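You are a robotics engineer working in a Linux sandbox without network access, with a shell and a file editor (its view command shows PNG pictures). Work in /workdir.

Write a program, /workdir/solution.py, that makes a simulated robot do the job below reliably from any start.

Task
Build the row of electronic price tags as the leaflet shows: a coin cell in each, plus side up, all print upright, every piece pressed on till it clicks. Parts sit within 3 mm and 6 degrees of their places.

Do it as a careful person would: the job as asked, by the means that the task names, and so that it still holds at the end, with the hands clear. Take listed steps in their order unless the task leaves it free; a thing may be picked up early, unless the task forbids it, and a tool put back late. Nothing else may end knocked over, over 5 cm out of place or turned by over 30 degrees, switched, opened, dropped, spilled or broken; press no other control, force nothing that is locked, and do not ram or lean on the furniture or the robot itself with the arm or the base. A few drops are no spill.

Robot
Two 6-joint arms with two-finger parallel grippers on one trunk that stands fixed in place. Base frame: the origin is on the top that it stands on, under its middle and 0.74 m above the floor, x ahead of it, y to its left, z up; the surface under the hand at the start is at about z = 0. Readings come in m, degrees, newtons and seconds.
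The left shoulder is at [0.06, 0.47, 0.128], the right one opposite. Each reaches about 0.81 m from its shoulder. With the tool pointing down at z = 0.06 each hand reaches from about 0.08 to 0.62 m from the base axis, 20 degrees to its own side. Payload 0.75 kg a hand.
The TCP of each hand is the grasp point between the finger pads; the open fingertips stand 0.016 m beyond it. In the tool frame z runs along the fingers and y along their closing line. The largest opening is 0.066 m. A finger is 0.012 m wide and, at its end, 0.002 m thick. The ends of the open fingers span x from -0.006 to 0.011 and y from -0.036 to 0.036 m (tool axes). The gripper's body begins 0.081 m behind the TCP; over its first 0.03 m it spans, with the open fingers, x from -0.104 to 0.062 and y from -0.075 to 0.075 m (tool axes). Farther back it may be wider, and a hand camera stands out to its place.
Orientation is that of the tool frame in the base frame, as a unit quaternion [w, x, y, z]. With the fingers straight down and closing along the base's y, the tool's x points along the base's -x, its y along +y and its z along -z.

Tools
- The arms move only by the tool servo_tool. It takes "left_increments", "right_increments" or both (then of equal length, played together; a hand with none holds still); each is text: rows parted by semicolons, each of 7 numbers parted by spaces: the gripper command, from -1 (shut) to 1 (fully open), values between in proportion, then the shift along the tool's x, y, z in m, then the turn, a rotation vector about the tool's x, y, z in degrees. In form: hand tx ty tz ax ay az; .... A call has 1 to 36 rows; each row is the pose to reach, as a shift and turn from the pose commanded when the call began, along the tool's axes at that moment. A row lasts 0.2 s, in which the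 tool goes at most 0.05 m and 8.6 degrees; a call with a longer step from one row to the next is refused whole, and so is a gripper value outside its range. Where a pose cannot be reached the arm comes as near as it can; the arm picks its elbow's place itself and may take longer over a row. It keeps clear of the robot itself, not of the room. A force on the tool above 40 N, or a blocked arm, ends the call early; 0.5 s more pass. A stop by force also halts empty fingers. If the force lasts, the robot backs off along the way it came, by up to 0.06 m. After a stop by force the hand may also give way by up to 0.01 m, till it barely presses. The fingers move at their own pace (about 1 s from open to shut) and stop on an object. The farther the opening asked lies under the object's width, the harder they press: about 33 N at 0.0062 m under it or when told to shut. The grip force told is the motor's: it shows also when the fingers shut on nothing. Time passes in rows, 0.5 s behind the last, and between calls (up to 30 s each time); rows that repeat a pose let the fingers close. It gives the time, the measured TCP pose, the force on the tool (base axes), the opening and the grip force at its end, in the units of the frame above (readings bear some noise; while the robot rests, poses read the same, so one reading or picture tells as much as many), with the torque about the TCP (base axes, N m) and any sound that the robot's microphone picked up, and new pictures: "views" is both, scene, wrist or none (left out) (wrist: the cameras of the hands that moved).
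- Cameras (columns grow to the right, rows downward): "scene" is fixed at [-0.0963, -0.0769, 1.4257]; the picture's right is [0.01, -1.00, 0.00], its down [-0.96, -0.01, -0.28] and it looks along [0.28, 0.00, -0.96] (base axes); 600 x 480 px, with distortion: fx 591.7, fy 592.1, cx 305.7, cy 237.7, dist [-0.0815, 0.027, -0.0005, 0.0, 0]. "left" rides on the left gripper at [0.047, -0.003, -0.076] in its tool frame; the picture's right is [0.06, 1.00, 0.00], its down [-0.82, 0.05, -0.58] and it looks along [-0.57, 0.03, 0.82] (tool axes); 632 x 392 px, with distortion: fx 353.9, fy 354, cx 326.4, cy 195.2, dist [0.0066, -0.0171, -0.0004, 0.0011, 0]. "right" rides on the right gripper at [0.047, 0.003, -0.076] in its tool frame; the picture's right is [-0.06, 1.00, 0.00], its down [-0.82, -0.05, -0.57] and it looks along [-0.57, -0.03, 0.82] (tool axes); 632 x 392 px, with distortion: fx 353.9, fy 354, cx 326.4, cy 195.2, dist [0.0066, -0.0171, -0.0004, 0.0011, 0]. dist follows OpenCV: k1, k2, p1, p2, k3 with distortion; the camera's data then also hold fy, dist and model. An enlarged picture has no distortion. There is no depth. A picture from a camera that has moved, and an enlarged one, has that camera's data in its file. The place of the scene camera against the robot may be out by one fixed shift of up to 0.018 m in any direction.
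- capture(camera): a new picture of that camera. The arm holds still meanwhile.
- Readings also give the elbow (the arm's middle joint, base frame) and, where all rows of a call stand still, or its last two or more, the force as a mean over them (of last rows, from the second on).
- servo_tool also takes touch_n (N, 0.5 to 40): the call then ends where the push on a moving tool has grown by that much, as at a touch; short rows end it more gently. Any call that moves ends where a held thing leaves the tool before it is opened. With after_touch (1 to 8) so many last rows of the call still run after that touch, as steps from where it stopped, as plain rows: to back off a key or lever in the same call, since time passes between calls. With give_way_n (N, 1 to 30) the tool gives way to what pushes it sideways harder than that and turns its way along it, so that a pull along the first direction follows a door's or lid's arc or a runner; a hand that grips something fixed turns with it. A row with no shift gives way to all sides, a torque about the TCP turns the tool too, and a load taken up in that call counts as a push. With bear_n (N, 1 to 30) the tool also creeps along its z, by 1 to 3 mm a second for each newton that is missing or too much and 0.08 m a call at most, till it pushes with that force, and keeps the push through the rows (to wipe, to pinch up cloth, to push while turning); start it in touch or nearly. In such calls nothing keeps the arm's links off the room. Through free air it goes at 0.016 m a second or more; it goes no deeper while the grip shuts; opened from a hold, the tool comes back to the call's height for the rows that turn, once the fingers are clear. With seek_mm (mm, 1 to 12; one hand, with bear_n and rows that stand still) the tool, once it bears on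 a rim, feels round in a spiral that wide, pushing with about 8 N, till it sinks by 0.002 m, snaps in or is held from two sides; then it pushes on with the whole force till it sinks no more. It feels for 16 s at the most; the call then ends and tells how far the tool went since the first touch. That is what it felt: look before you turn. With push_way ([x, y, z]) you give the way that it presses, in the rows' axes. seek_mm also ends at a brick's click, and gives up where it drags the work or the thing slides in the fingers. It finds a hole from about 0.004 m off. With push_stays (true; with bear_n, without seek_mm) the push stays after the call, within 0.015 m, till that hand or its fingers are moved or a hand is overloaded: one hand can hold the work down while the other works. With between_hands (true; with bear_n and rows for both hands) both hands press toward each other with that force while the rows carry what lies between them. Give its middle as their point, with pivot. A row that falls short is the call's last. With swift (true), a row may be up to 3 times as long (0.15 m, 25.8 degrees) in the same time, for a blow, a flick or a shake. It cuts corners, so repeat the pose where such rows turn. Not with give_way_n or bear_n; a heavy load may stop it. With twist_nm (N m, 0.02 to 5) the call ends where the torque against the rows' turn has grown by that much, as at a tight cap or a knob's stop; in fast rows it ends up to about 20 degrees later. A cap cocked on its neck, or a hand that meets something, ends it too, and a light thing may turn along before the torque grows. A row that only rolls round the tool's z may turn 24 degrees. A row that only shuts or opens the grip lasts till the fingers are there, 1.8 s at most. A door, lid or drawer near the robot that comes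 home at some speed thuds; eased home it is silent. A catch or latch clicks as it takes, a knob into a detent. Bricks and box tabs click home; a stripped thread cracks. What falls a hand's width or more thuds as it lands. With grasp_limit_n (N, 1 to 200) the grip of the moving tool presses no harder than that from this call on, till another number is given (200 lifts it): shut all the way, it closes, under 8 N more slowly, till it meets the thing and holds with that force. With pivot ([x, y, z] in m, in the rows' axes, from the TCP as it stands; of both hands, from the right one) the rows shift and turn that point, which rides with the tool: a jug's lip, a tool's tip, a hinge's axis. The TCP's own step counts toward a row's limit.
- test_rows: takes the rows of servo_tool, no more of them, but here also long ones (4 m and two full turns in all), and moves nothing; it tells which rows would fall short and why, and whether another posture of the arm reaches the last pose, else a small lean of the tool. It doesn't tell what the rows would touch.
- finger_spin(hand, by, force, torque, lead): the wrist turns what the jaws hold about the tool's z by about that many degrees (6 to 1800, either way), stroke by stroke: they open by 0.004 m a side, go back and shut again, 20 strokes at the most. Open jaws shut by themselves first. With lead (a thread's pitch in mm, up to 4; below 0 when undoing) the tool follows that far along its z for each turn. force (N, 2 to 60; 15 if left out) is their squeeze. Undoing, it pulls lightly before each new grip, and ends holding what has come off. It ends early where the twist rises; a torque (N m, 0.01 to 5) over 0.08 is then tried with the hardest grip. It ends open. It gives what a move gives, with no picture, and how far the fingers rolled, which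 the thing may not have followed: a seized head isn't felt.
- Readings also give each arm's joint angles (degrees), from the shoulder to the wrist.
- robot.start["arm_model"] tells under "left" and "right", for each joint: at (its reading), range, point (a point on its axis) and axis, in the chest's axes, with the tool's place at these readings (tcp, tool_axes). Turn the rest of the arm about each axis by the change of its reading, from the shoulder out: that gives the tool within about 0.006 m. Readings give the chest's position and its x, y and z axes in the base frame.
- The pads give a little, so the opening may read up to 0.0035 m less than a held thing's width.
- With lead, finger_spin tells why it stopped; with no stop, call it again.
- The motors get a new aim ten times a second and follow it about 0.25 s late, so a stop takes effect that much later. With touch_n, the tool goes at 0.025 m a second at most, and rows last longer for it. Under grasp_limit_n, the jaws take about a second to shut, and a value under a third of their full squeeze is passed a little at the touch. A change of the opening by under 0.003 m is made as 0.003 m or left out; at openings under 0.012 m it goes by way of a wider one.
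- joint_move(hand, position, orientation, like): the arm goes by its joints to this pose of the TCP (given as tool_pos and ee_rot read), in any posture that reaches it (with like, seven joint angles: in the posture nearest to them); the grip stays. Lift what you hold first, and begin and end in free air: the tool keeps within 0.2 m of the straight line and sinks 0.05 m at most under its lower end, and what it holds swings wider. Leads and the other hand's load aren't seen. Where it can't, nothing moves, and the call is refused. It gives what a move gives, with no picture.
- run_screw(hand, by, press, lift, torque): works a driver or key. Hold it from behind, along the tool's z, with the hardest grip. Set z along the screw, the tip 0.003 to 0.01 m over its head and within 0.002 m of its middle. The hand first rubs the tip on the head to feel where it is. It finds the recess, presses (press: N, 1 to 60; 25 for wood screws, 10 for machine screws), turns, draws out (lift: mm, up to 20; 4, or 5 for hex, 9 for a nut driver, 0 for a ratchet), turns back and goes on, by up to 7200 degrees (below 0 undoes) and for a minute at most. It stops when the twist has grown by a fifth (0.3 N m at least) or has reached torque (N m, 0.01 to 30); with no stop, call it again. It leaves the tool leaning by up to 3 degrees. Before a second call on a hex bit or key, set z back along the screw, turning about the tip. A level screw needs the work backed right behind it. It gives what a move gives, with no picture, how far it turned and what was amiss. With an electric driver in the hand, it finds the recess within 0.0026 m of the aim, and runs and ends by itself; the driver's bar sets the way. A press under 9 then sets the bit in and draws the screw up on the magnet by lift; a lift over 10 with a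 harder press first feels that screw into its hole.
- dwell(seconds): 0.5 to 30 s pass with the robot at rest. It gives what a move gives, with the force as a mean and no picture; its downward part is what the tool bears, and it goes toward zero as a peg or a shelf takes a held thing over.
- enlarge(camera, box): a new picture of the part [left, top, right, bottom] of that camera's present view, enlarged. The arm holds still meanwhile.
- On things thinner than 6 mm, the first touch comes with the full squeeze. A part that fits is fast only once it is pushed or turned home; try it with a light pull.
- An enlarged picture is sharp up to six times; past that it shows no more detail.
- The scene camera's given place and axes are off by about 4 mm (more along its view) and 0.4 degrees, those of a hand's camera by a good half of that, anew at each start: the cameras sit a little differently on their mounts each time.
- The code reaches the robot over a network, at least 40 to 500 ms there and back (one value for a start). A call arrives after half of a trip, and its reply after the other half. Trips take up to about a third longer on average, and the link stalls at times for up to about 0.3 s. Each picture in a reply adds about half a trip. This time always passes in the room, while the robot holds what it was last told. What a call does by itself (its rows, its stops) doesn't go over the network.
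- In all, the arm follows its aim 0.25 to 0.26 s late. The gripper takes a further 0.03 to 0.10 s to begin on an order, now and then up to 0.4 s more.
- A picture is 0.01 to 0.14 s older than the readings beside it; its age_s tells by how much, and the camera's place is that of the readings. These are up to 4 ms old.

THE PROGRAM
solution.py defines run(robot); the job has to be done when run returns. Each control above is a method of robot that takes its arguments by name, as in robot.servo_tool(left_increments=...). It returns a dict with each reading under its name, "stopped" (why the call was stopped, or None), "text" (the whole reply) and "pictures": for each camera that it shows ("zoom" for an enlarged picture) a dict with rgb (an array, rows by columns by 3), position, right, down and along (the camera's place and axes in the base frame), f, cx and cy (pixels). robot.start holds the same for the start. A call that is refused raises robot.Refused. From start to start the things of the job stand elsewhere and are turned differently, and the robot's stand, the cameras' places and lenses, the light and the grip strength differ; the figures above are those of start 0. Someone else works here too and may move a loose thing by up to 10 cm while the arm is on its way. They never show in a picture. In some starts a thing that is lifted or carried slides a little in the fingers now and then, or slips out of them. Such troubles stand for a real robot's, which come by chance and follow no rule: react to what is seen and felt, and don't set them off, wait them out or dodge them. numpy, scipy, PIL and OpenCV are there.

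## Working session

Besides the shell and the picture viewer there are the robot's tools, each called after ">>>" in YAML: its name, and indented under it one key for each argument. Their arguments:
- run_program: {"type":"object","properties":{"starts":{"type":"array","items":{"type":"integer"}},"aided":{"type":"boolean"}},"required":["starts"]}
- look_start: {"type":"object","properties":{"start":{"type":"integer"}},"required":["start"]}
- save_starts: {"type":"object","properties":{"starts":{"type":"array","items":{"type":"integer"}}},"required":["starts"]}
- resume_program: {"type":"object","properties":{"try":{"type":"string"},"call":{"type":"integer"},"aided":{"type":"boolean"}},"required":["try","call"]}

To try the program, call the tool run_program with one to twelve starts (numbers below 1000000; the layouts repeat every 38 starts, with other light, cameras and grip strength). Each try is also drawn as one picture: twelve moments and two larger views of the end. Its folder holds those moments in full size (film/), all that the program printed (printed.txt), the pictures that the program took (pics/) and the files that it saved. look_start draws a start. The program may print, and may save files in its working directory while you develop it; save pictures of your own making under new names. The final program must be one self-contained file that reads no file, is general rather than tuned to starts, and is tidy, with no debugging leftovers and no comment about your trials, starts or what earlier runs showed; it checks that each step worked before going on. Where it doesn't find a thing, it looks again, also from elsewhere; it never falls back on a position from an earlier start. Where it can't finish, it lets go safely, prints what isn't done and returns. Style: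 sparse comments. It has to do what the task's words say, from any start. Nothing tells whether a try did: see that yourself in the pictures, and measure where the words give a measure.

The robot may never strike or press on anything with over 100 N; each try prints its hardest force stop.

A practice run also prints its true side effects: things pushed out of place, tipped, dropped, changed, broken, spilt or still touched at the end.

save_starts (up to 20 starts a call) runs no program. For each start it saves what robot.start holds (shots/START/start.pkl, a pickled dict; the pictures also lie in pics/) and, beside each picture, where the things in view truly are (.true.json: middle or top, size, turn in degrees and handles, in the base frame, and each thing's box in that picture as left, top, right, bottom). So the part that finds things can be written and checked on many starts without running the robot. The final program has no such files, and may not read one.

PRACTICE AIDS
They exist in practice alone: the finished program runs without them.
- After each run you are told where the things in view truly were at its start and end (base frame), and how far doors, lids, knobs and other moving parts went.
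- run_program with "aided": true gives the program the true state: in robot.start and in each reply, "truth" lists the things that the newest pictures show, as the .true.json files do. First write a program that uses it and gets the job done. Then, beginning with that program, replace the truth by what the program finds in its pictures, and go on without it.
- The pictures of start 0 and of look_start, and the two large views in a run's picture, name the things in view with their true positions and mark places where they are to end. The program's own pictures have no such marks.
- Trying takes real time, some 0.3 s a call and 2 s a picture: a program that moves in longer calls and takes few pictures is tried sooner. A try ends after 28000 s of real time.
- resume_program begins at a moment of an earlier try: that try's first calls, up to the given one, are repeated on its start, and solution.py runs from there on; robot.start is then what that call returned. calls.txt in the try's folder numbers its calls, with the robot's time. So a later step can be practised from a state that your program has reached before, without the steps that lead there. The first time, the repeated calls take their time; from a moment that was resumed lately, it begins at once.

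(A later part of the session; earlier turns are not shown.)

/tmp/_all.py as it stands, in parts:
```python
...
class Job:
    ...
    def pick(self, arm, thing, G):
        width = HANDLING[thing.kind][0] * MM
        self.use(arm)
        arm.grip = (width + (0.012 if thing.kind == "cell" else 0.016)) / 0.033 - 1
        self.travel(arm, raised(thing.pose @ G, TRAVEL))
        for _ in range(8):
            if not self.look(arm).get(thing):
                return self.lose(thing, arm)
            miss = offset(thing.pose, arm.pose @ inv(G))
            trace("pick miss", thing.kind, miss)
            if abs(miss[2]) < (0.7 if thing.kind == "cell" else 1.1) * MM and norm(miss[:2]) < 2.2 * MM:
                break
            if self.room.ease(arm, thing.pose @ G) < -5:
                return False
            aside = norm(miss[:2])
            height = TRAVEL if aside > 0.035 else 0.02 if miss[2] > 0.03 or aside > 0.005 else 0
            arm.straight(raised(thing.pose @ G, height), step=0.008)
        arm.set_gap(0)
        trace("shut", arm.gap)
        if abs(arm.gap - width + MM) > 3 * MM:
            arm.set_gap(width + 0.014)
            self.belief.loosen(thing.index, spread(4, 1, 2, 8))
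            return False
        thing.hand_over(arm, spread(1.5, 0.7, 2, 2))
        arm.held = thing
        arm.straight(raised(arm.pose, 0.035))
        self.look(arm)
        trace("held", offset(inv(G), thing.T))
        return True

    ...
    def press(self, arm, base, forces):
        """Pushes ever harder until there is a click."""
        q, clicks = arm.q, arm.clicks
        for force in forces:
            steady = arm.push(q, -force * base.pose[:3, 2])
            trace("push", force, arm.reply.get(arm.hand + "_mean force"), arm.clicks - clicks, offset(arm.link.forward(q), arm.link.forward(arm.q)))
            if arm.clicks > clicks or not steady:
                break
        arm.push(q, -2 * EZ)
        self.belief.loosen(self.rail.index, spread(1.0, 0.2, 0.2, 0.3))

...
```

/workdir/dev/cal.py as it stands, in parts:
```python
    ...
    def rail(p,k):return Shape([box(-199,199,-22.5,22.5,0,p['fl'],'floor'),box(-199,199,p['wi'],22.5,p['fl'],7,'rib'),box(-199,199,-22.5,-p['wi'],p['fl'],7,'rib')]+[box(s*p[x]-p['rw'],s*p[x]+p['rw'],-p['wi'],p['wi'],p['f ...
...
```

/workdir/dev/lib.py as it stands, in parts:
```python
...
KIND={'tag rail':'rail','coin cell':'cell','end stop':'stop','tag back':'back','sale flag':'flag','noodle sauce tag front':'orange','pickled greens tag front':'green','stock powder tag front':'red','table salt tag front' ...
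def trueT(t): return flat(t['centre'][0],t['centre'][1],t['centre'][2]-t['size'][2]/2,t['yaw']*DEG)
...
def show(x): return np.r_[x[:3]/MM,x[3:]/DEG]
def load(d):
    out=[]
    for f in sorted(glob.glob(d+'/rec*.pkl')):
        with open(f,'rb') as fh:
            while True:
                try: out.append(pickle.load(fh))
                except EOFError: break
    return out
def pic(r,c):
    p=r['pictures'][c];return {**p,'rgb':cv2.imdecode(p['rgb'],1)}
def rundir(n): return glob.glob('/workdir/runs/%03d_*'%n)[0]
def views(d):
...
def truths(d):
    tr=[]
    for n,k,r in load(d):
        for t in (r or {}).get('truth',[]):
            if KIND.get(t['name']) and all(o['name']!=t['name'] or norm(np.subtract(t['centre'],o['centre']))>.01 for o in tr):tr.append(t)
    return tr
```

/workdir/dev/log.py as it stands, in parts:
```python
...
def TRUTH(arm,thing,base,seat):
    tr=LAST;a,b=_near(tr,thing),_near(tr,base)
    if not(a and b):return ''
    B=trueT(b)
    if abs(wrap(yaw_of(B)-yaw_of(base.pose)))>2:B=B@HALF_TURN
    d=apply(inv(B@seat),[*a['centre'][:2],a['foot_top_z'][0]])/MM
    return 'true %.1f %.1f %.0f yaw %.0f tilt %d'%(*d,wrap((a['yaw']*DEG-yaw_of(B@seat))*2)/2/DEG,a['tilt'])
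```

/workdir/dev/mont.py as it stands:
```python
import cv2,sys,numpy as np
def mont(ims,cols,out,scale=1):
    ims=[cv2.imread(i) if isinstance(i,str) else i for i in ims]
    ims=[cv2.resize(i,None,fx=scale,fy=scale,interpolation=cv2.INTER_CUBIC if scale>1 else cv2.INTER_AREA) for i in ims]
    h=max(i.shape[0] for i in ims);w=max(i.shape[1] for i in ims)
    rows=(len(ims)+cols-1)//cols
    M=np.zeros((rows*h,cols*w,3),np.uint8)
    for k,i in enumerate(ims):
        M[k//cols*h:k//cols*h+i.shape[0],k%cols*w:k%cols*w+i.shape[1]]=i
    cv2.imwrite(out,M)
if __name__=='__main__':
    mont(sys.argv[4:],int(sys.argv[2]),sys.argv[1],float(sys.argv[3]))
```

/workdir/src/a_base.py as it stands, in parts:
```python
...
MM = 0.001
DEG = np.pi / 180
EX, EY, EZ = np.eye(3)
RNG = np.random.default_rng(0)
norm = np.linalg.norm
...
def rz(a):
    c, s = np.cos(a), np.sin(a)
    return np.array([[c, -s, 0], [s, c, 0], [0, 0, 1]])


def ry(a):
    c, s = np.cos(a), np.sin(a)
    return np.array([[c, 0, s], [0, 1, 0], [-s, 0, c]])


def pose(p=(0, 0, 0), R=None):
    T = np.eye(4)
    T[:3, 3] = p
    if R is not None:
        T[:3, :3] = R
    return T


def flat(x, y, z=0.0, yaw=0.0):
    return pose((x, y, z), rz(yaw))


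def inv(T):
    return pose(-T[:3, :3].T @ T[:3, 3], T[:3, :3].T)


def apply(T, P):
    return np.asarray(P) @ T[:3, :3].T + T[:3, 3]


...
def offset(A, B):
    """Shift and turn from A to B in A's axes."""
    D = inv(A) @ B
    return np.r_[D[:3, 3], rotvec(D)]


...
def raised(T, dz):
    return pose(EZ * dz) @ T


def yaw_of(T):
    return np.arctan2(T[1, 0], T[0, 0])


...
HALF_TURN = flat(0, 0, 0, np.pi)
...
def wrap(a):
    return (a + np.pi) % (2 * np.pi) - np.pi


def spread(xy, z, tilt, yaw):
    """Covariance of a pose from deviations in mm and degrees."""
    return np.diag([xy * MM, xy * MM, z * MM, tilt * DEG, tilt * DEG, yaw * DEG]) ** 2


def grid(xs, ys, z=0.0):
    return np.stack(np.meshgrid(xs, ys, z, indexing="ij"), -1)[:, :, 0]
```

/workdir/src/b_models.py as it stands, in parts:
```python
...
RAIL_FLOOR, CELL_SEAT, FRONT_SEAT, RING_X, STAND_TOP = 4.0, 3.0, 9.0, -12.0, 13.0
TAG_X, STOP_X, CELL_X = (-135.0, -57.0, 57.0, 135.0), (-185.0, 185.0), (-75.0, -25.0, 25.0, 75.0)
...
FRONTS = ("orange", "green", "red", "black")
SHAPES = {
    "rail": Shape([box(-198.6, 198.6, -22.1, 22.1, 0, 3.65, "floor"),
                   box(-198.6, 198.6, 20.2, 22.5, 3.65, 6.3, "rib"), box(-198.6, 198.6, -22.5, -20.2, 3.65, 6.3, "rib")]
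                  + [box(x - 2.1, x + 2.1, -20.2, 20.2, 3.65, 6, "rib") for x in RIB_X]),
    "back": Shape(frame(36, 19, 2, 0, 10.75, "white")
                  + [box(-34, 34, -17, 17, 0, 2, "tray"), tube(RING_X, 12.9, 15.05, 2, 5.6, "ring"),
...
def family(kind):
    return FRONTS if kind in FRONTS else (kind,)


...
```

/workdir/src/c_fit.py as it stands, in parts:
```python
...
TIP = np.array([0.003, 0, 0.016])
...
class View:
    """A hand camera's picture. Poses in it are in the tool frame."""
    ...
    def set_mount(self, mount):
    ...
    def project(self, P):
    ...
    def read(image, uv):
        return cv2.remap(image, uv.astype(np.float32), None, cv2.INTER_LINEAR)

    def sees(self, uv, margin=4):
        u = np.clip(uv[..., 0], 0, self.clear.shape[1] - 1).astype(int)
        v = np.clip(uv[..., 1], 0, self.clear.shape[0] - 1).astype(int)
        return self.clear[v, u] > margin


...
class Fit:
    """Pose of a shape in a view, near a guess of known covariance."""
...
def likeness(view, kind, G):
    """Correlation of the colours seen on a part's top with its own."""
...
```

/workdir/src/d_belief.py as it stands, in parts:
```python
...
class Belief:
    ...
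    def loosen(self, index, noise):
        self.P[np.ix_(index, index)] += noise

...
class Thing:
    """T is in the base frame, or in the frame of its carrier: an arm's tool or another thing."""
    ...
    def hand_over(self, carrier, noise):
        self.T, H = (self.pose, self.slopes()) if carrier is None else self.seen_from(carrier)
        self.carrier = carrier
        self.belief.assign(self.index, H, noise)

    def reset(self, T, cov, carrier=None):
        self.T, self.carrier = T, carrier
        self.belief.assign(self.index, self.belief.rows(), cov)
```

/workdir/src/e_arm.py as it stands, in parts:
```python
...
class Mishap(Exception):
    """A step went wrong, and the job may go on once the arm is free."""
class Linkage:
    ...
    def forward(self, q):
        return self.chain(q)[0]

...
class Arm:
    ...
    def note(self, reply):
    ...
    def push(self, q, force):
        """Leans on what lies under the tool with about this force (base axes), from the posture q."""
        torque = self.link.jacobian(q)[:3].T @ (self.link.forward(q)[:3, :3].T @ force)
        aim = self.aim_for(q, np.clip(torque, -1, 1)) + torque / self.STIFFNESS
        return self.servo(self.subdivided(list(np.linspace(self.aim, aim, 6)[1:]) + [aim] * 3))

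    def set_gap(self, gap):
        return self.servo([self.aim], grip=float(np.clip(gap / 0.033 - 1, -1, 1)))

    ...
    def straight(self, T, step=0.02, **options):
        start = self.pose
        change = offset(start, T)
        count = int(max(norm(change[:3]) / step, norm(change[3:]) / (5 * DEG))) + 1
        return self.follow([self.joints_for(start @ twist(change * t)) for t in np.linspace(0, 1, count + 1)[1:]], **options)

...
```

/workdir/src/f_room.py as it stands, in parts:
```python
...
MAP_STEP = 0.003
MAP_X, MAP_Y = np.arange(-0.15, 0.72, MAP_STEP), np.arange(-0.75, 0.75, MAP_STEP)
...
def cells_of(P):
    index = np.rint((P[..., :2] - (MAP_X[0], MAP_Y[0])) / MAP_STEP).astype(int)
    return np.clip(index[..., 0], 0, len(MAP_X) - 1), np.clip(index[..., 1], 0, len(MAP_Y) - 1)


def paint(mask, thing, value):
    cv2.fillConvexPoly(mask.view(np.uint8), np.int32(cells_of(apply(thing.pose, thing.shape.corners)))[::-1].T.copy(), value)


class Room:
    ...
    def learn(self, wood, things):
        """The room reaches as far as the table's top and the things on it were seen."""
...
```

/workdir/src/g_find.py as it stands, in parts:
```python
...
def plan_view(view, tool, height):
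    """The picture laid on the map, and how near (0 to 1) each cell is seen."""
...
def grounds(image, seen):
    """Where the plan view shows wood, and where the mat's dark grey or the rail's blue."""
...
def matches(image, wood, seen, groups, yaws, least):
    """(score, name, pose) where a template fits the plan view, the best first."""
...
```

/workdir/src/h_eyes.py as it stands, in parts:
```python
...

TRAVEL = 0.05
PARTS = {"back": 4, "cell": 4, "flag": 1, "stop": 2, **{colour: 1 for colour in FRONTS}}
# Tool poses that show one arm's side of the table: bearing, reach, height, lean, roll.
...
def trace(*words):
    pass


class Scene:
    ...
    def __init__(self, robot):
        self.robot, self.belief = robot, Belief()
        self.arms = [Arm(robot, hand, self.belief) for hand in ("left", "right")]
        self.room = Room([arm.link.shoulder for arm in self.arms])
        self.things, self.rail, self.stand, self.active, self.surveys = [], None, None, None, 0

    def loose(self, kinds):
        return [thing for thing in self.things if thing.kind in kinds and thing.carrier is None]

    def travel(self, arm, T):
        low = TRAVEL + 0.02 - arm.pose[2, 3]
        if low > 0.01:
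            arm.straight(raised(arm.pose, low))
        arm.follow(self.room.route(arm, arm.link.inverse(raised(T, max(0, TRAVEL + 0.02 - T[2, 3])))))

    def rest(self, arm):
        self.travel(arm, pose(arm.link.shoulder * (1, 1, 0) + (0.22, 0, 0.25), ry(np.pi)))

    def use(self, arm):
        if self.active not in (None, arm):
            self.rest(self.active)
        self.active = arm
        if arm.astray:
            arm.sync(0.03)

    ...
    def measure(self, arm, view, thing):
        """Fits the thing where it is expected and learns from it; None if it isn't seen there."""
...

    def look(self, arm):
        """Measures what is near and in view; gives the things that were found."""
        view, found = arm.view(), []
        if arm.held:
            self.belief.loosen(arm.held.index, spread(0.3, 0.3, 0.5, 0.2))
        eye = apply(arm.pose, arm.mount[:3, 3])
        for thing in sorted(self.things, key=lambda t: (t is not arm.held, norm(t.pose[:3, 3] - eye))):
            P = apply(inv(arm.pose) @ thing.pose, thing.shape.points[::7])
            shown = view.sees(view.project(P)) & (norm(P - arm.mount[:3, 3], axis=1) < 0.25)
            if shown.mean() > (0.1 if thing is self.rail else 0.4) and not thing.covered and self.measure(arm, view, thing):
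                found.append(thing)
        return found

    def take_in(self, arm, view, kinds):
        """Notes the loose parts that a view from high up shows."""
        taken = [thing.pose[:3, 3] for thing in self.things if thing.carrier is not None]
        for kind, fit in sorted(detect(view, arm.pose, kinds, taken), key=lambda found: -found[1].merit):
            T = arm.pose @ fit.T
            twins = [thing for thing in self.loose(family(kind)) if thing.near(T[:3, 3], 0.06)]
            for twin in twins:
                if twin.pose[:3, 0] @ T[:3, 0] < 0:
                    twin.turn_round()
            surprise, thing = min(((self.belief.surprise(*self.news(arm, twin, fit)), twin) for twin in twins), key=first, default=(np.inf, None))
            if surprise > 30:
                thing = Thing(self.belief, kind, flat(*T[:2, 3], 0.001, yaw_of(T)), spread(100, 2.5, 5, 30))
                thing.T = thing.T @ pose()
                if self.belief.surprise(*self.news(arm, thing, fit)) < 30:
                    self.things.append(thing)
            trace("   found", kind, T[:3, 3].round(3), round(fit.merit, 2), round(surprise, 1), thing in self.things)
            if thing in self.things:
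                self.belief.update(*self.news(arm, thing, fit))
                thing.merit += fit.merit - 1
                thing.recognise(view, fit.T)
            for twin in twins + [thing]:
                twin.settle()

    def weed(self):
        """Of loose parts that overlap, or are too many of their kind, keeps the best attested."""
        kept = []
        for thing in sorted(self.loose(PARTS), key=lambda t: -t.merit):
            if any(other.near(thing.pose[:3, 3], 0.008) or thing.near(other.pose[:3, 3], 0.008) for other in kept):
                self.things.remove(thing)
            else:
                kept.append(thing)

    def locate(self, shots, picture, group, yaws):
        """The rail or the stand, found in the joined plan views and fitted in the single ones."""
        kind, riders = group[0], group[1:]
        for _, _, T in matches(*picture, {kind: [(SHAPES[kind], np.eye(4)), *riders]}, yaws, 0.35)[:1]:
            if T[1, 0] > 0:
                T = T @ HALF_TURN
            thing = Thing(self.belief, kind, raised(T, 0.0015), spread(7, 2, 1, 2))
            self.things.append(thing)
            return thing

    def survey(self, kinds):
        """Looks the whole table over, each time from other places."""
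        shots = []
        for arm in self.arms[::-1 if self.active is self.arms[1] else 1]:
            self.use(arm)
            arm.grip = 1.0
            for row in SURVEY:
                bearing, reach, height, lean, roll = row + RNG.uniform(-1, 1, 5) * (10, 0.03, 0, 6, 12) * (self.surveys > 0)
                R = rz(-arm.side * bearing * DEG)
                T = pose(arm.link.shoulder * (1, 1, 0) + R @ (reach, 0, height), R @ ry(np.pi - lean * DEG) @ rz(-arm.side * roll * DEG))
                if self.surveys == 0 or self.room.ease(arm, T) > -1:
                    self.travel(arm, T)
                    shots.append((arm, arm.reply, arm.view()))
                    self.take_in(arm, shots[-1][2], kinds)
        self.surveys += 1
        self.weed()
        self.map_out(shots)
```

```bash
cd /workdir && python3 - <<'EOF'
p='src/h_eyes.py';s=open(p).read()
i,j=s.index('    def look(self, arm):'),s.index('    def take_in(')
s=s[:i]+'''    def study(self, arm, view, things, reach):
        """Measures those things that are in view and this near; gives the ones found."""
        eye, found = apply(arm.pose, arm.mount[:3, 3]), []
        for thing in sorted(things, key=lambda t: (t is not arm.held, norm(t.pose[:3, 3] - eye))):
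            P = apply(inv(arm.pose) @ thing.pose, thing.shape.points[::7])
            shown = view.sees(view.project(P)) & (norm(P - arm.mount[:3, 3], axis=1) < reach)
            if shown.mean() > (0.1 if thing is self.rail else 0.4) and not thing.covered and self.measure(arm, view, thing):
                found.append(thing)
        return found

    def look(self, arm):
        if arm.held:
            self.belief.loosen(arm.held.index, spread(0.3, 0.3, 0.5, 0.2))
        return self.study(arm, arm.view(), self.things, 0.25)

'''+s[j:]
s=s.replace('''                thing = Thing(self.belief, kind, flat(*T[:2, 3], 0.001, yaw_of(T)), spread(100, 2.5, 5, 30))
                thing.T = thing.T @ pose()
''','''                height = 7 if kind == "cell" else 1
                thing = Thing(self.belief, kind, flat(*T[:2, 3], height * MM, yaw_of(T)), spread(100, height + 1.5, 5, 30))
''')
s=s.replace('"""Of loose parts that overlap, or are too many of their kind, keeps the best attested."""','"""Of loose parts that overlap, keeps the best attested."""')
i,j=s.index('    def locate('),s.index('    def survey(')
s=s[:i]+s[j:]
s+='''
    def map_out(self, shots):
        """Joins the views to a plan, which shows the rail, the stand and the free room."""
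        present = [(arm, arm.reply) for arm in self.arms]
        best = np.zeros((len(MAP_X), len(MAP_Y)))
        image, wood = np.zeros((*best.shape, 3), np.float32), best > 0
        for arm, reply, view in shots:
            arm.note(reply)
            plan, near = plan_view(view, arm.pose, 0.006)
            nearer = near > best
            image[nearer], wood[nearer], best[nearer] = plan[nearer], grounds(plan, near > 0)[0][nearer], near[nearer]
        posts = [flat(x * MM, 0, STAND_TOP * MM) for x in CELL_X]
        riders = [(thing.shape, inv(self.rail.pose) @ thing.pose) for thing in self.things if thing.seat is not None]
        placed = []
        for thing, load in ((self.rail, riders), (self.stand, [(SHAPES["cell"], post) for post in posts])):
            group = {thing.kind: [(thing.shape, np.eye(4))] + load}
            for score, _, T in [] if thing in self.things else matches(image, wood, best > 0, group, np.arange(0, np.pi, 3 * DEG), 0.4)[:1]:
                trace("   located", thing.kind, T[:3, 3].round(3), round(score, 2))
                thing.reset(raised(T @ HALF_TURN if T[1, 0] > 0 else T, 0.0015), spread(8, 2, 1.5, 2))
                placed.append(thing)
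        self.things += placed
        if self.stand in placed:
            cells = [Thing(self.belief, "cell", post, spread(1, 0.3, 1, 4), self.stand) for post in posts]
            self.things += cells
            for cell in cells:
                cell.hand_over(None, 0)
        found = []
        for arm, reply, view in shots:
            arm.note(reply)
            found += self.study(arm, view, placed, 0.55)
        for arm, reply in present:
            arm.note(reply)
        self.room.learn(wood, self.things)

    def lookouts(self, arm, point):
        """Two easy tool poses, well apart in turn, from which the camera is aimed at the point."""
        poses = []
        for yaw in np.arange(12) * 30 * DEG:
            for lean in (0, 15, 30):
                T = pose(R=rz(yaw) @ ry(np.pi + lean * DEG))
                T[:3, 3] = point - apply(T @ arm.mount, EZ * 0.38)
                poses.append((self.room.ease(arm, T) + 0.1 * RNG.random(), T))
        best = max(poses, key=first)
        other = max((entry for entry in poses if entry[1][:3, 1] @ best[1][:3, 1] < 0.6), key=first)
        return [T for ease, T in (best, other) if ease > -2]

    def lose(self, arm, thing):
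        """Forgets a part that isn't where it was thought to be, and looks for it round there."""
        trace("LOSE", thing.kind, thing.pose[:3, 3].round(3))
        self.things.remove(thing)
        kinds, point = family(thing.kind), thing.pose[:3, 3] * (1, 1, 0)
        known = len(self.loose(kinds))
        for T in self.lookouts(arm, point):
            self.travel(arm, T)
            arm.set_gap(OPEN)
            self.take_in(arm, arm.view(), kinds)
            self.weed()
            if len(self.loose(kinds)) > known:
                break
'''
s=s.replace('''        self.things, self.rail, self.stand, self.active, self.surveys = [], None, None, None, 0
''','''        self.rail, self.stand = (Thing(self.belief, kind, np.eye(4), spread(1, 1, 1, 1)) for kind in ("rail", "stand"))
        self.things, self.active, self.surveys = [], None, 0
''')
s=s.replace("TRAVEL = 0.05\n","TRAVEL, OPEN = 0.05, 0.066\n").replace("+ (0.22, 0, 0.25), ry","+ (0.22, 0, 0.25), ry")
open(p,'w').write(s)
EOF
cat > src/i_job.py <<'EOF'


# ---------------------------------------------------------------- the job

# Per kind: fingertips' height over the part's bottom, height of its seat's rim, and the play in that seat (mm).
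HANDLING = {"back": (6, 3, 0.9), "cell": (2.2, 3, 0.75), "flag": (8, 3, 0.9), "stop": (8, 3, 0.9),
            **{colour: (4.5, 2, 0.9) for colour in FRONTS}}
MAX_SETBACKS, MAX_SURVEYS = 24, 5


class GiveUp(Exception):
    pass


def grasps(kind, rough=False):
    """Tool poses in the part's frame, each with its drawback; rough ones only serve to shift a part."""
    long = SHAPES[kind].size[0] > 0.05
    turns, leans, shifts = (0,), (0, 10, -10, 20, -20), (-6 * long,)
    if kind == "cell":
        turns, leans = (90,), (0,)
    elif rough:
        turns, leans, shifts = ((0, 20, -20, 35, -35), (0, 20, -20, 35, -35), (-6, -22, 22)) if long else ((0, 90), (0, 20, -20, 35, -35), (0,))
    for turn in turns:
        for half in (0, np.pi):
            for lean in leans:
                for shift in shifts:
                    G = flat(0, 0, HANDLING[kind][0] * MM, half) @ flat(shift * MM, 0, 0, turn * DEG) @ pose(R=ry(np.pi + lean * DEG))
                    yield G @ pose(-TIP), abs(lean) / 50 + long * (abs(turn) / 50 + abs(shift + 6) / 100) + 0.1 * (turn == 90)


def widths(thing, G):
    """The least and the greatest width that the part can have between the pads in this grasp."""
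    size, (askew, square) = thing.shape.size, np.abs(G[:2, 1])
    return (size[0], size[0]) if square < 0.5 else (size[1], (size[1] + 0.012 * askew) / square)


class SeatGuess:
    """Where the seat truly lies, counted from where the camera puts it."""

    def __init__(self, kind):
        self.rim, self.play = HANDLING[kind][1] * MM, HANDLING[kind][2] * MM
        self.points = RNG.normal(size=(1500, 3)) * (0.8, 0.5, 0.5) * MM
        self.weights = np.full(len(self.points), 1 / len(self.points))
        self.inside = self.weights

    def fits(self, at, slack):
        return special.expit((self.play - np.abs(at[:2] - self.points[:, :2])) / slack).prod(1)

    def best(self):
        nearby = grid(*[np.linspace(-2.5, 2.5, 21) * MM] * 2).reshape(-1, 3)
        return max(nearby, key=lambda at: self.weights @ self.fits(at, 0.3 * MM))[:2]

    def rests_at(self, at):
        """The chance that a part which has come to rest here is in the seat, not on its rim."""
        sunk, on_rim = (np.exp(-0.5 * ((at[2] - self.points[:, 2] - z) / (0.5 * MM)) ** 2) + 0.02 for z in (MM, self.rim))
        fits = self.fits(at, 0.15 * MM)
        self.inside, outside = self.weights * fits * sunk, self.weights * (1 - fits) * on_rim
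        total = self.inside.sum() + outside.sum()
        self.inside, self.weights = self.inside / total, (self.inside + outside) / total
        return self.inside.sum()

    def refused(self):
        self.weights = self.weights - 0.85 * self.inside
        self.weights /= self.weights.sum()


class Job(Scene):
    def __init__(self, robot):
        super().__init__(robot)
        self.setbacks, self.failed, self.target = 0, [], None

    # ---- planning

    def ease(self, arm, T):
        failures = sum(norm(T[:3, 3] - U[:3, 3]) < 0.015 and np.sum(T[:3, :3] * U[:3, :3]) > 2.9 for U in self.failed)
        return min(self.room.ease(arm, T), self.room.ease(arm, raised(T, TRAVEL))) - 0.7 * failures

    def options(self, kind, poses, rough=False):
        """(score, arm, grasp) for each way to hold the part at each of these poses."""
        return [[(self.ease(arm, T @ G) - cost, arm, G) for arm in self.arms for G, cost in grasps(kind, rough)] for T in poses]

    def direct(self, thing, base, seats):
        """(score, arm, grasp, seat) of the best way to take the part to a seat in one go."""
        picks, *puts = self.options(thing.kind, [thing.pose] + [base.pose @ seat for seat in seats])
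        return max(((pick[0] + score, arm, G, seat) for seat, ways in zip(seats, puts) for pick, (score, arm, G) in zip(picks, ways)), key=first)

    def relay(self, thing, picks, puts):
        """(score, arm, grasp, spot): a bare spot to shift the part to, from which one of puts can take it."""
        picks, puts = (sorted(ways, key=first, reverse=True)[:8] for ways in (picks, puts))
        picks, puts = ([way for way in ways if way[0] > ways[0][0] - 0.7] for ways in (picks, puts))
        bare = self.room.bare.copy()
        for other in self.things:
            if other is not thing:
                paint(bare, other, 0)
        space = ndimage.distance_transform_edt(bare) * MAP_STEP
        reach = thing.shape.size[0] / 2 - 0.008
        ends = np.array([(-reach, 0, 0), (reach, 0, 0), (0, 0.02, 0), (0, -0.02, 0)])
        spots = []
        for x, y, _ in grid(np.arange(0.06, 0.46, 0.02), np.arange(-0.5, 0.5, 0.02)).reshape(-1, 3):
            spans = [min(norm(way[1].link.shoulder[:2] - (x, y)) for way in ways) for ways in (picks, puts)]
            for yaw in np.arange(6) * np.pi / 6 if 0.22 < min(spans) and max(spans) < 0.62 and np.hypot(x, y) > 0.12 else ():
                tight = max(0, 0.04 - space[cells_of(apply(flat(x, y, 0, yaw), ends))].min())
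                spots.append((-100 * tight - 8 * max(0, max(spans) - 0.5) - norm(thing.pose[:2, 3] - (x, y)) / 2, x, y, yaw))
        best = (-np.inf, None, None, None)
        for merit, x, y, yaw in sorted(spots, reverse=True)[:200]:
            if merit + picks[0][0] + puts[0][0] < best[0] + 0.05:
                break
            for spot in flat(x, y, 0, yaw), flat(x, y, 0, yaw + np.pi):
                there, onward = (max(((score + self.ease(arm, spot @ G), arm, G) for score, arm, G in ways), key=first) for ways in (picks, puts))
                best = max(best, (merit + there[0] + onward[0], *there[1:], spot), key=first)
        return best

    # ---- handling

    def pick(self, arm, thing, G):
        least, most = widths(thing, G)
        kind, self.target = thing.kind, thing.pose @ G
        self.use(arm)
        arm.grip = min(most + (0.012 if kind == "cell" else 0.016), OPEN) / 0.033 - 1
        self.travel(arm, raised(thing.pose @ G, TRAVEL))
        for _ in range(8):
            if thing not in self.look(arm):
                self.lose(arm, thing)
                raise Mishap("a part wasn't where it had been seen")
            miss = offset(thing.pose, arm.pose @ inv(G))
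            trace("pick miss", thing.kind, miss)
            if thing.kind != kind or abs(miss[5]) > 60 * DEG or self.room.ease(arm, thing.pose @ G) < -5:
                raise Mishap("a part lies otherwise than it seemed")
            aside = norm(miss[:2])
            if abs(miss[2]) < (0.7 if kind == "cell" else 1.1) * MM and aside < 2.2 * MM:
                break
            height = TRAVEL if aside > 0.035 else 0.02 if miss[2] > 0.03 or aside > 0.005 else 0
            self.target = thing.pose @ G
            arm.straight(raised(self.target, height), step=0.008)
        arm.set_gap(0)
        trace("shut", arm.gap)
        if not least - 4 * MM < arm.gap < most + 2 * MM:
            arm.set_gap(most + 0.014)
            self.belief.loosen(thing.index, spread(4, 1, 2, 8))
            raise Mishap("a grasp missed")
        skew = (most - least) / MM
        thing.hand_over(arm, spread(1.5 + 0.15 * skew, 0.7, 2, 2 + 0.6 * skew))
        arm.held, arm.held_width = thing, least
        arm.straight(raised(arm.pose, 0.035))
        self.look(arm)
        trace("held", offset(inv(G), thing.T))

    def release(self, arm):
        arm.set_gap(arm.gap + (0.006 if arm.held_width < 0.03 else 0.012))
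        arm.straight(raised(arm.pose, 0.02), step=0.007)
        arm.touching = False

    def put_down(self, arm, spot):
        thing, self.target = arm.held, spot @ inv(arm.held.T)
        self.travel(arm, raised(self.target, TRAVEL))
        self.look(arm)
        arm.straight(raised(spot @ inv(thing.T), 0.008), step=0.01)
        arm.touching = True
        arm.straight(raised(spot @ inv(thing.T), -0.0015), step=0.003)
        thing.hand_over(None, spread(0.7, 1, 1.5, 1.5))
        arm.held = None
        self.release(arm)
        self.look(arm)

    def press(self, arm, base, hardest):
        """Pushes ever harder until there is a click."""
        q, clicks = arm.q, arm.clicks
        for force in range(15, hardest + 1, 5):
            steady = arm.push(q, -force * base.pose[:3, 2])
            trace("push", force, arm.reply.get(arm.hand + "_mean force"), arm.clicks - clicks, offset(arm.link.forward(q), arm.link.forward(arm.q)))
            if arm.clicks > clicks or not steady:
                break
        arm.push(q, -2 * EZ)
        self.belief.loosen(self.rail.index, spread(1.0, 0.2, 0.2, 0.3))

    def misfit(self, arm, thing, base, seat):
        """Looks, and tells how the part lies against its seat."""
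        found = self.look(arm)
        miss = offset(base.pose @ seat, thing.pose)
        trace("  miss", thing.kind, miss, thing in found, base in found, TRUTH(arm, thing, base, seat))
        return miss

    def insert(self, arm, base, seat):
        """Sets the held part on its seat, each time where the seat most likely is, until it goes home."""
        thing, clicks, presses, guess = arm.held, arm.clicks, 0, SeatGuess(arm.held.kind)
        drops_in, aim, home = thing.kind == "cell", np.zeros(2), False

        def goal(height):
            return base.pose @ seat @ flat(*aim, height) @ inv(thing.T)

        self.target = goal(0)
        self.travel(arm, goal(0.04))
        if not {base, self.rail} & set(self.look(arm)):
            self.things.remove(self.rail)
            raise Mishap("the rail wasn't where it had been seen")
        arm.straight(goal(guess.rim + 0.010), step=0.01)
        self.look(arm)
        for attempt in range(14):
            arm.straight(goal(guess.rim + 0.0035))
            arm.touching = False
            trace("hover", (aim / MM).round(1))
            miss = self.misfit(arm, thing, base, seat)
            if norm(miss[:2] - aim) + abs(miss[5]) * thing.shape.size[0] / 2 * (not drops_in) > 2 * MM and attempt % 3 < 2:
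                continue
            arm.touching = True
            arm.straight(goal(0.0005), step=0.002)
            arm.push(arm.q, -4 * EZ)
            self.belief.loosen(self.rail.index, spread(0.5, 0.1, 0.1, 0.15))
            chance = guess.rests_at(self.misfit(arm, thing, base, seat))
            trace("down", round(chance, 2))
            if not drops_in and arm.clicks == clicks and chance > 0.3 - 0.02 * attempt:
                presses += 1
                self.press(arm, base, 30 if presses < 3 else 40)
                guess.refused()
            home = chance > 0.8 if drops_in else arm.clicks > clicks
            if home or presses == 5:
                break
            aim = guess.best()
        thing.hand_over(base, spread(0.5, 1, 2, 1.5))
        arm.held = None
        if home:
            thing.seat = seat
        self.release(arm)
        miss = self.misfit(arm, thing, base, seat)
        if drops_in:
            home = norm(miss[:2]) < 1.5 * MM and miss[2] < 1.2 * MM and norm(miss[3:5]) < 5 * DEG
        if not home:
            thing.seat = None
            thing.hand_over(None, spread(0.3, 0.3, 0.3, 0.3))
            raise Mishap(f"a {thing.kind} part didn't go home")
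        trace("SEATED", thing.kind, attempt, presses)
        thing.reset(seat, spread(0.3, 0.3, 0.2, 5 if drops_in else 0.3), base)
        if thing.kind in FRONTS:
            for other in self.things:
                other.covered |= other is base or other.kind == "cell" and other.carrier is base

    def recover(self):
        """Takes the arm off what it met and empties its hand."""
        arm = self.active
        self.use(arm)
        thing = arm.held
        if arm.slipped:
            arm.held = None
            thing.hand_over(None, 0)
            self.lose(arm, thing)
        elif thing:
            holding = [(0, arm, inv(thing.T))]
            spot = self.relay(thing, holding, holding)[3]
            self.put_down(arm, spot)

    # ---- the order of work

    def seated(self, base, seat):
        return next((thing for thing in self.things if thing.carrier is base and thing.seat is not None
                     and norm(thing.seat[:3, 3] - seat[:3, 3]) < MM), None)

    def advance(self, places):
        """Brings the easiest part to its place or nearer to it; looks again if none is known."""
        plans = []
        for kind, base, seat in places:
            seats = [seat, seat @ HALF_TURN] if kind == "stop" else [seat]
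            plans += [(*self.direct(thing, base, seats), thing, base, seats) for thing in self.loose([kind])]
        if not plans or self.rail not in self.things:
            if self.surveys == MAX_SURVEYS:
                raise GiveUp("a part or the rail can't be found")
            if places[0][0] == "cell" and self.stand not in self.things or self.surveys == 0:
                return self.survey([kind for kind in PARTS if kind != "cell"])
            return self.survey(family(places[0][0]))
        score, arm, G, seat, thing, base, seats = max(plans, key=lambda plan: plan[0] + 0.3 * (plan[1] is self.active))
        trace("PLAN", thing.kind, thing.pose[:3, 3].round(3), seat[0, 3], arm.hand, round(score, 2))
        spot = None
        if score < -2:
            puts = sum(self.options(thing.kind, [base.pose @ seat for seat in seats]), [])
            shift = self.relay(thing, self.options(thing.kind, [thing.pose], rough=True)[0], puts)
            trace("RELAY", round(shift[0], 2), shift[1] and shift[1].hand, shift[1] and shift[3][:3, 3])
            if shift[0] > score + 0.5:
                score, arm, G, spot = shift
        if score < -8:
            raise GiveUp(f"a {thing.kind} part is out of reach")
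        self.pick(arm, thing, G)
        if spot is None:
            self.insert(arm, base, seat)
        else:
            self.put_down(arm, spot)

    def fill(self, places):
        """Seats a part at each (kind, base, seat), and gives those parts."""
        for _ in range(4 * len(places) + MAX_SETBACKS):
            todo = [place for place in places if not self.seated(*place[1:])]
            if not todo:
                return [self.seated(*place[1:]) for place in places]
            try:
                self.recover()
                self.advance(todo)
            except (Mishap, self.robot.Refused) as mishap:
                trace("MISHAP", mishap)
                self.setbacks += 1
                self.failed += [] if self.target is None else [self.target]
                if self.setbacks == MAX_SETBACKS:
                    raise GiveUp(f"too many steps failed; the last: {mishap}")
        raise GiveUp("the work doesn't get on")

    def stages(self):
        def slot(x):
            return flat(x * MM, 0, RAIL_FLOOR * MM)

        backs = self.fill([("back", self.rail, slot(x)) for x in TAG_X])
        self.fill([("cell", back, flat(RING_X * MM, 0, CELL_SEAT * MM)) for back in backs])
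        self.fill([(kind, back, flat(0, 0, FRONT_SEAT * MM)) for kind, back in zip(FRONTS, backs)])
        self.fill([("flag", self.rail, slot(0))])
        self.fill([("stop", self.rail, slot(x)) for x in STOP_X])

    def build(self):
        self.use(self.arms[1])
        self.use(self.arms[0])
        self.stages()
        self.rest(self.active)
EOF
cat > dev/x7.py <<'EOF'
def run(robot):
    j=Job(robot);j.build()
EOF
cat > dev/rp.py <<'EOF'
"""offline replay of the survey: rp.py RUN_DIR..."""
from lib import *
import lib
verbose=sys.argv[1]=='-v'
if verbose:lib.trace=lambda *a:print(*[show(x) if isinstance(x,np.ndarray) and x.shape==(6,) else x for x in a])
ims=[]
for d in sys.argv[1+verbose:]:
    t0=time.time();L=load(d)
    class R:start={**L[0][2],'pictures':{c:pic(L[0][2],c) for c in L[0][2]['pictures']}}
    j=Job(R);shots=[]
    for v in [v for v in views(d) if v.T[2,3]>.2][:14]:
        a=j.arms[v.hand=='right'];a.note(v.last);v.set_mount(a.mount);shots.append((a,v.last,v));j.take_in(a,v,[k for k in PARTS if k!='cell'])
    j.weed();j.map_out(shots);tr=truths(d);out=[];err=[];used=[]
    for t in tr:
        k=KIND[t['name']];c=[x for x in j.things if x.kind in family(k)];T=trueT(t)
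        x=min(c,key=lambda x:norm(x.pose[:2,3]-T[:2,3]),default=None)
        if x is None or norm(x.pose[:2,3]-T[:2,3])>.025:out.append('MISS %s %s'%(k,t['centre'][:2]));continue
        used.append(x);dy=wrap(yaw_of(x.pose)-yaw_of(T));dy=wrap(2*dy)/2 if k in('stop','rail','stand') else dy
        err.append((norm(x.pose[:2,3]-T[:2,3])/MM,abs(dy)/DEG))
        if x.kind!=k or abs(dy)>8*DEG:out.append('WRONG %s as %s %d'%(k,x.kind,dy/DEG))
        if k=='rail':out.append('rail %s'%show(np.r_[x.pose[:3,3]-T[:3,3],0,0,dy])[[0,1,2,5]].round(1))
    out+=['GHOST %s %s %.2f'%(x.kind,x.pose[:3,3].round(2),x.merit) for x in j.things if x not in used and x.kind!='stand']
    print(d[-12:],'%ds'%(time.time()-t0),'err',np.mean(err,0).round(1),np.max(err,0).round(1),'minmerit %.2f'%min(x.merit for x in used if x.kind in PARTS and x.kind!='cell'),*out,flush=True)
    im=np.repeat(j.room.bare[...,None]*np.uint8(160),3,2);im[cells_of(np.c_[j.room.front,MAP_Y])]=(0,0,255)
    for y in j.room.sides:im[:,cells_of(np.array([0,y]))[1]]=(0,255,255)
    for x in j.things:
        P=apply(x.pose,x.shape.corners);cv2.polylines(im,[np.int32(cells_of(P))[::-1].T.copy()],1,(255,255,0))
    cv2.imwrite('/tmp/map_%s.png'%d.split('/')[-1],im[::-1,::-1])
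EOF
cd dev; python3 rp.py -v /workdir/runs/018_start10 2>&1 | cut -c1-150 | tail -70
```

```text
   found stop [0.37 0.14 0.  ] 1.98 inf True
   found back [ 0.22  0.37 -0.  ] 1.6 inf True
   found back [0.23 0.26 0.  ] 1.49 inf True
   found stop [ 0.38  0.13 -0.  ] 1.98 1.5 True
   found back [ 0.1   0.17 -0.01] 1.67 inf True
   found back [0.1  0.16 0.  ] 1.71 4.8 True
   found stop [ 0.37  0.12 -0.  ] 1.95 0.4 True
   found back [ 0.22  0.25 -0.  ] 1.71 13.9 True
   found back [0.11 0.17 0.  ] 1.58 1.0 True
   found back [0.22 0.36 0.  ] 1.48 0.4 True
   found back [ 0.19  0.46 -0.01] 1.26 inf True
   found stop [0.37 0.13 0.  ] 1.88 6.1 True
   found back [0.19 0.45 0.01] 1.4 25.8 True
   found stop [ 0.09 -0.35  0.  ] 1.9 inf True
   found red [ 0.3  -0.31  0.01] 1.86 inf True
   found orange [ 0.17 -0.31  0.  ] 1.79 inf True
   found black [ 0.16 -0.19 -0.  ] 1.72 inf True
   found stop [ 0.1  -0.34 -0.  ] 1.99 2.8 True
   found red [ 0.31 -0.29  0.01] 1.89 3.9 True
   found black [ 0.17 -0.16  0.  ] 1.87 2.9 True
   found back [ 0.12  0.16 -0.01] 1.32 12.7 True
   found red [ 0.3  -0.28  0.01] 1.89 1.2 True
   found orange [ 0.18 -0.28  0.01] 1.88 3.4 True
   found flag [ 0.22 -0.49  0.  ] 1.88 inf True
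   found black [ 0.17 -0.16  0.01] 1.87 4.3 True
   found green [ 0.33 -0.41 -0.01] 1.71 inf True
   found green [ 0.32 -0.4   0.  ] 1.86 10.7 True
   found flag [ 0.23 -0.48  0.01] 1.79 17.7 True
   located rail [0.32 0.08 0.  ] 0.72
   located stand [ 0.18 -0.01  0.  ] 0.87
   lost rail 0.55 361
   see rail 0.63 773 [-2.78  3.97  5.66 -1.1   0.39  4.1 ] 5
   see stand 0.99 137 [-1.94  3.93 -1.59 -4.57  1.49  3.86] 7
   see stand 0.88 113 [ 2.28 -0.36  8.6   3.2  -2.64  0.8 ] 3
   see rail 1.0 394 [-5.73  5.09 -7.06  3.44  1.31  0.65] 11
   see rail 1.0 187 [ -1.13   0.51 -12.65  -1.78   2.9    0.19] 1
   see stand 0.99 144 [-0.84  0.15  2.48  1.46 -0.99  0.12] 1
   see rail 0.87 427 [-1.53  1.72 -2.05  0.17 -0.52  0.27] 2
   see rail 0.82 255 [-1.02  1.13 -5.96 -0.04  1.76  0.07] 1
   see rail 0.7 140 [ 4.02 -0.69 11.88 -0.44  2.41 -1.52] 3
   see rail 0.72 759 [-1.31 -1.82  3.76  1.17 -0.36 -0.74] 4
   see stand 1.0 162 [ 2.27 -1.13 -2.09  1.93  2.84 -1.86] 5
   see stand 0.67 177 [-4.38  1.19  5.95 -2.47  2.11 -0.33] 3
   see stand 1.0 136 [ 0.84 12.66 28.55 16.18  0.07 -0.39] 13
   see rail 0.85 380 [-3.3  -2.68 -5.5   0.34  0.15 -0.33] 2
/018_start10 61s err [4.5 0.7] [8.2 2.4] minmerit 0.66 rail [1.2 2.9 1.1 0.7]
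```

```bash
cd /workdir/dev; export OMP_NUM_THREADS=1; (python3 rp.py /workdir/runs/018_start{7,20,24} /workdir/runs/009_start{0,2,3,5,9} > /tmp/a.txt 2>&1 & python3 rp.py /workdir/runs/009_start{12,13,17,19,25,31,34} > /tmp/b.txt 2>&1; wait); cat /tmp/a.txt /tmp/b.txt | cut -c1-260; python3 mont.py m.png 4 .75 /tmp/map_*.png
```

```text
s/018_start7 63s err [2.5 0.3] [4.5 0.8] minmerit 0.87 MISS rail [0.41, 0.043] GHOST rail [0.7  0.07 0.  ] 0.00
/018_start20 64s err [5.1 0.7] [6.8 2.2] minmerit 0.77 rail [ 1.3 -6.7  2.7 -0.7]
/018_start24 63s err [5.2 0.9] [11.4  1.6] minmerit 1.20 rail [-3.5 -2.9  0.4 -0.7]
s/009_start0 56s err [1.6 0.2] [3.7 0.6] minmerit 0.13 rail [ 1.6 -0.1  0.5 -0.2]
s/009_start2 56s err [ 3.  11.6] [  5.1 179.9] minmerit -0.39 rail [ 2.6  0.6  0.9 -0.1] WRONG back as back -179 WRONG green as black 0
s/009_start3 61s err [5.3 0.6] [10.6  1.3] minmerit 0.87 rail [3.6 0.9 3.5 0.6] WRONG orange as red 0 MISS back [0.301, -0.021]
s/009_start5 58s err [1.9 0.5] [2.7 1.3] minmerit 0.59 rail [ 1.4 -0.9  0.4 -0.4] MISS green [0.031, -0.21]
s/009_start9 55s err [1.9 0.4] [2.9 1.4] minmerit 0.57 rail [-0.5  0.8 -0.3 -0.5]
/009_start12 70s err [4.5 1. ] [6.7 1.4] minmerit 0.61 rail [-1.9  0.6  1.1 -1.3] MISS stop [0.031, 0.179]
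/009_start13 64s err [3.2 0.5] [5.  0.9] minmerit 0.88 rail [-2.7  1.9 -0.6  0.7]
/009_start17 57s err [4.6 0.4] [8.1 1.1] minmerit 0.85 rail [ 2.4  2.5 -1.7  0.5]
/009_start19 58s err [2.3 0.5] [4.5 1.2] minmerit 1.41 rail [ 0.3 -1.9  0.2 -0.5]
/009_start25 58s err [2.9 0.6] [5.6 1.2] minmerit 1.52 rail [ 2.9 -1.  -0.1 -0.3] MISS green [0.085, -0.193]
/009_start31 56s err [4.2 0.4] [6.1 1.1] minmerit -0.11 MISS rail [0.348, -0.083] MISS orange [0.183, -0.109] GHOST rail [ 0.41 -0.11  0.  ] 0.00
/009_start34 60s err [2.9 0.5] [5.6 1. ] minmerit 1.43 rail [ 1.6 -2.4  1.3 -0.1] MISS orange [0.033, -0.216] MISS flag [0.129, -0.187]
```

View /workdir/dev/m.png

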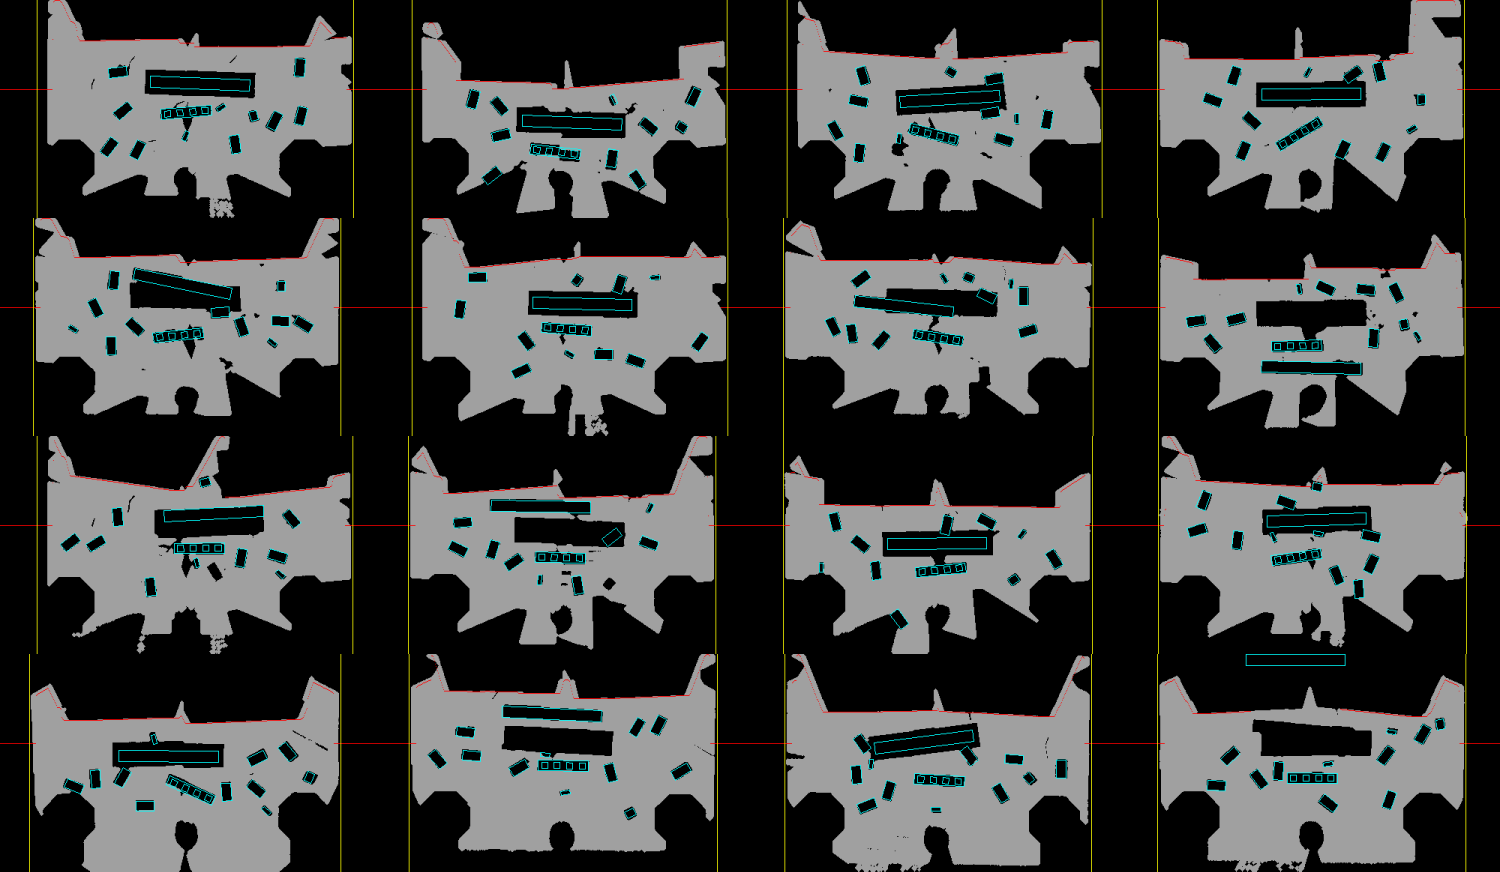

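```bash
cd /workdir/dev; cat > t16.py <<'EOF'
from lib import *
import collections
R=collections.defaultdict(list);D=[]
for d in sorted(glob.glob('/workdir/runs/015_*'))+sorted(glob.glob('/workdir/runs/014_*')):
    seen=collections.Counter()
    for f in sorted(glob.glob(d+'/rec*.pkl')):
      fh=open(f,'rb')
      while True:
        try:name,k,r=pickle.load(fh)
        except EOFError:break
        if name=='capture':last=r
        if name!='state' or k['hand'] not in last['pictures']:continue
        v=None
        for kind,T,held,cov,i in k['things']:
            if kind in('rail','stand','stop') or held or cov or seen[i]>=5:continue
            G=inv(k['pose'])@T;far=norm(G[:3,3]-k['mount'][:3,3])
            if far>.24:continue
            v=v or View(pic(last,k['hand']),k['mount'],k['gap'])
            if v.sees(v.project(apply(G,SHAPES[kind].points[::7]))).mean()<.45:continue
            fit=Fit(v,SHAPES[kind],G,spread(1.5,1.5,1,1.5))
            if fit.quality<.55 or fit.count<30:continue
            seen[i]+=1
            A=np.array([[likeness(v,kk,fit.T@t) for t in(np.eye(4),HALF_TURN)] for kk in family(kind)]);w=family(kind).index(kind)
            R[kind].append((A[w,0],A[w,0]-A[w,1],A[w,0]-np.delete(A,w,0).max(initial=-1)))
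for k,a in R.items():
    a=np.array(a);a=a[a[:,0]!=0];print(k,len(a),np.percentile(a,[0,5,50],axis=0).T.round(2).tolist())
EOF
python3 t16.py
```

```text
back 74 [[0.05, 0.37, 0.65], [0.19, 0.48, 0.79], [1.05, 1.37, 1.65]]
cell 75 [[0.09, 0.31, 0.51], [0.08, 0.13, 0.3], [1.09, 1.31, 1.51]]
black 20 [[0.65, 0.68, 0.75], [0.44, 0.45, 0.55], [0.06, 0.06, 0.08]]
green 15 [[0.5, 0.55, 0.68], [0.51, 0.58, 0.67], [0.03, 0.03, 0.07]]
red 15 [[0.55, 0.57, 0.78], [0.06, 0.06, 0.63], [0.02, 0.03, 0.04]]
orange 20 [[0.67, 0.68, 0.72], [0.36, 0.38, 0.48], [0.01, 0.01, 0.05]]
flag 20 [[0.47, 0.48, 0.67], [-0.03, -0.0, 0.05], [1.47, 1.48, 1.67]]
```

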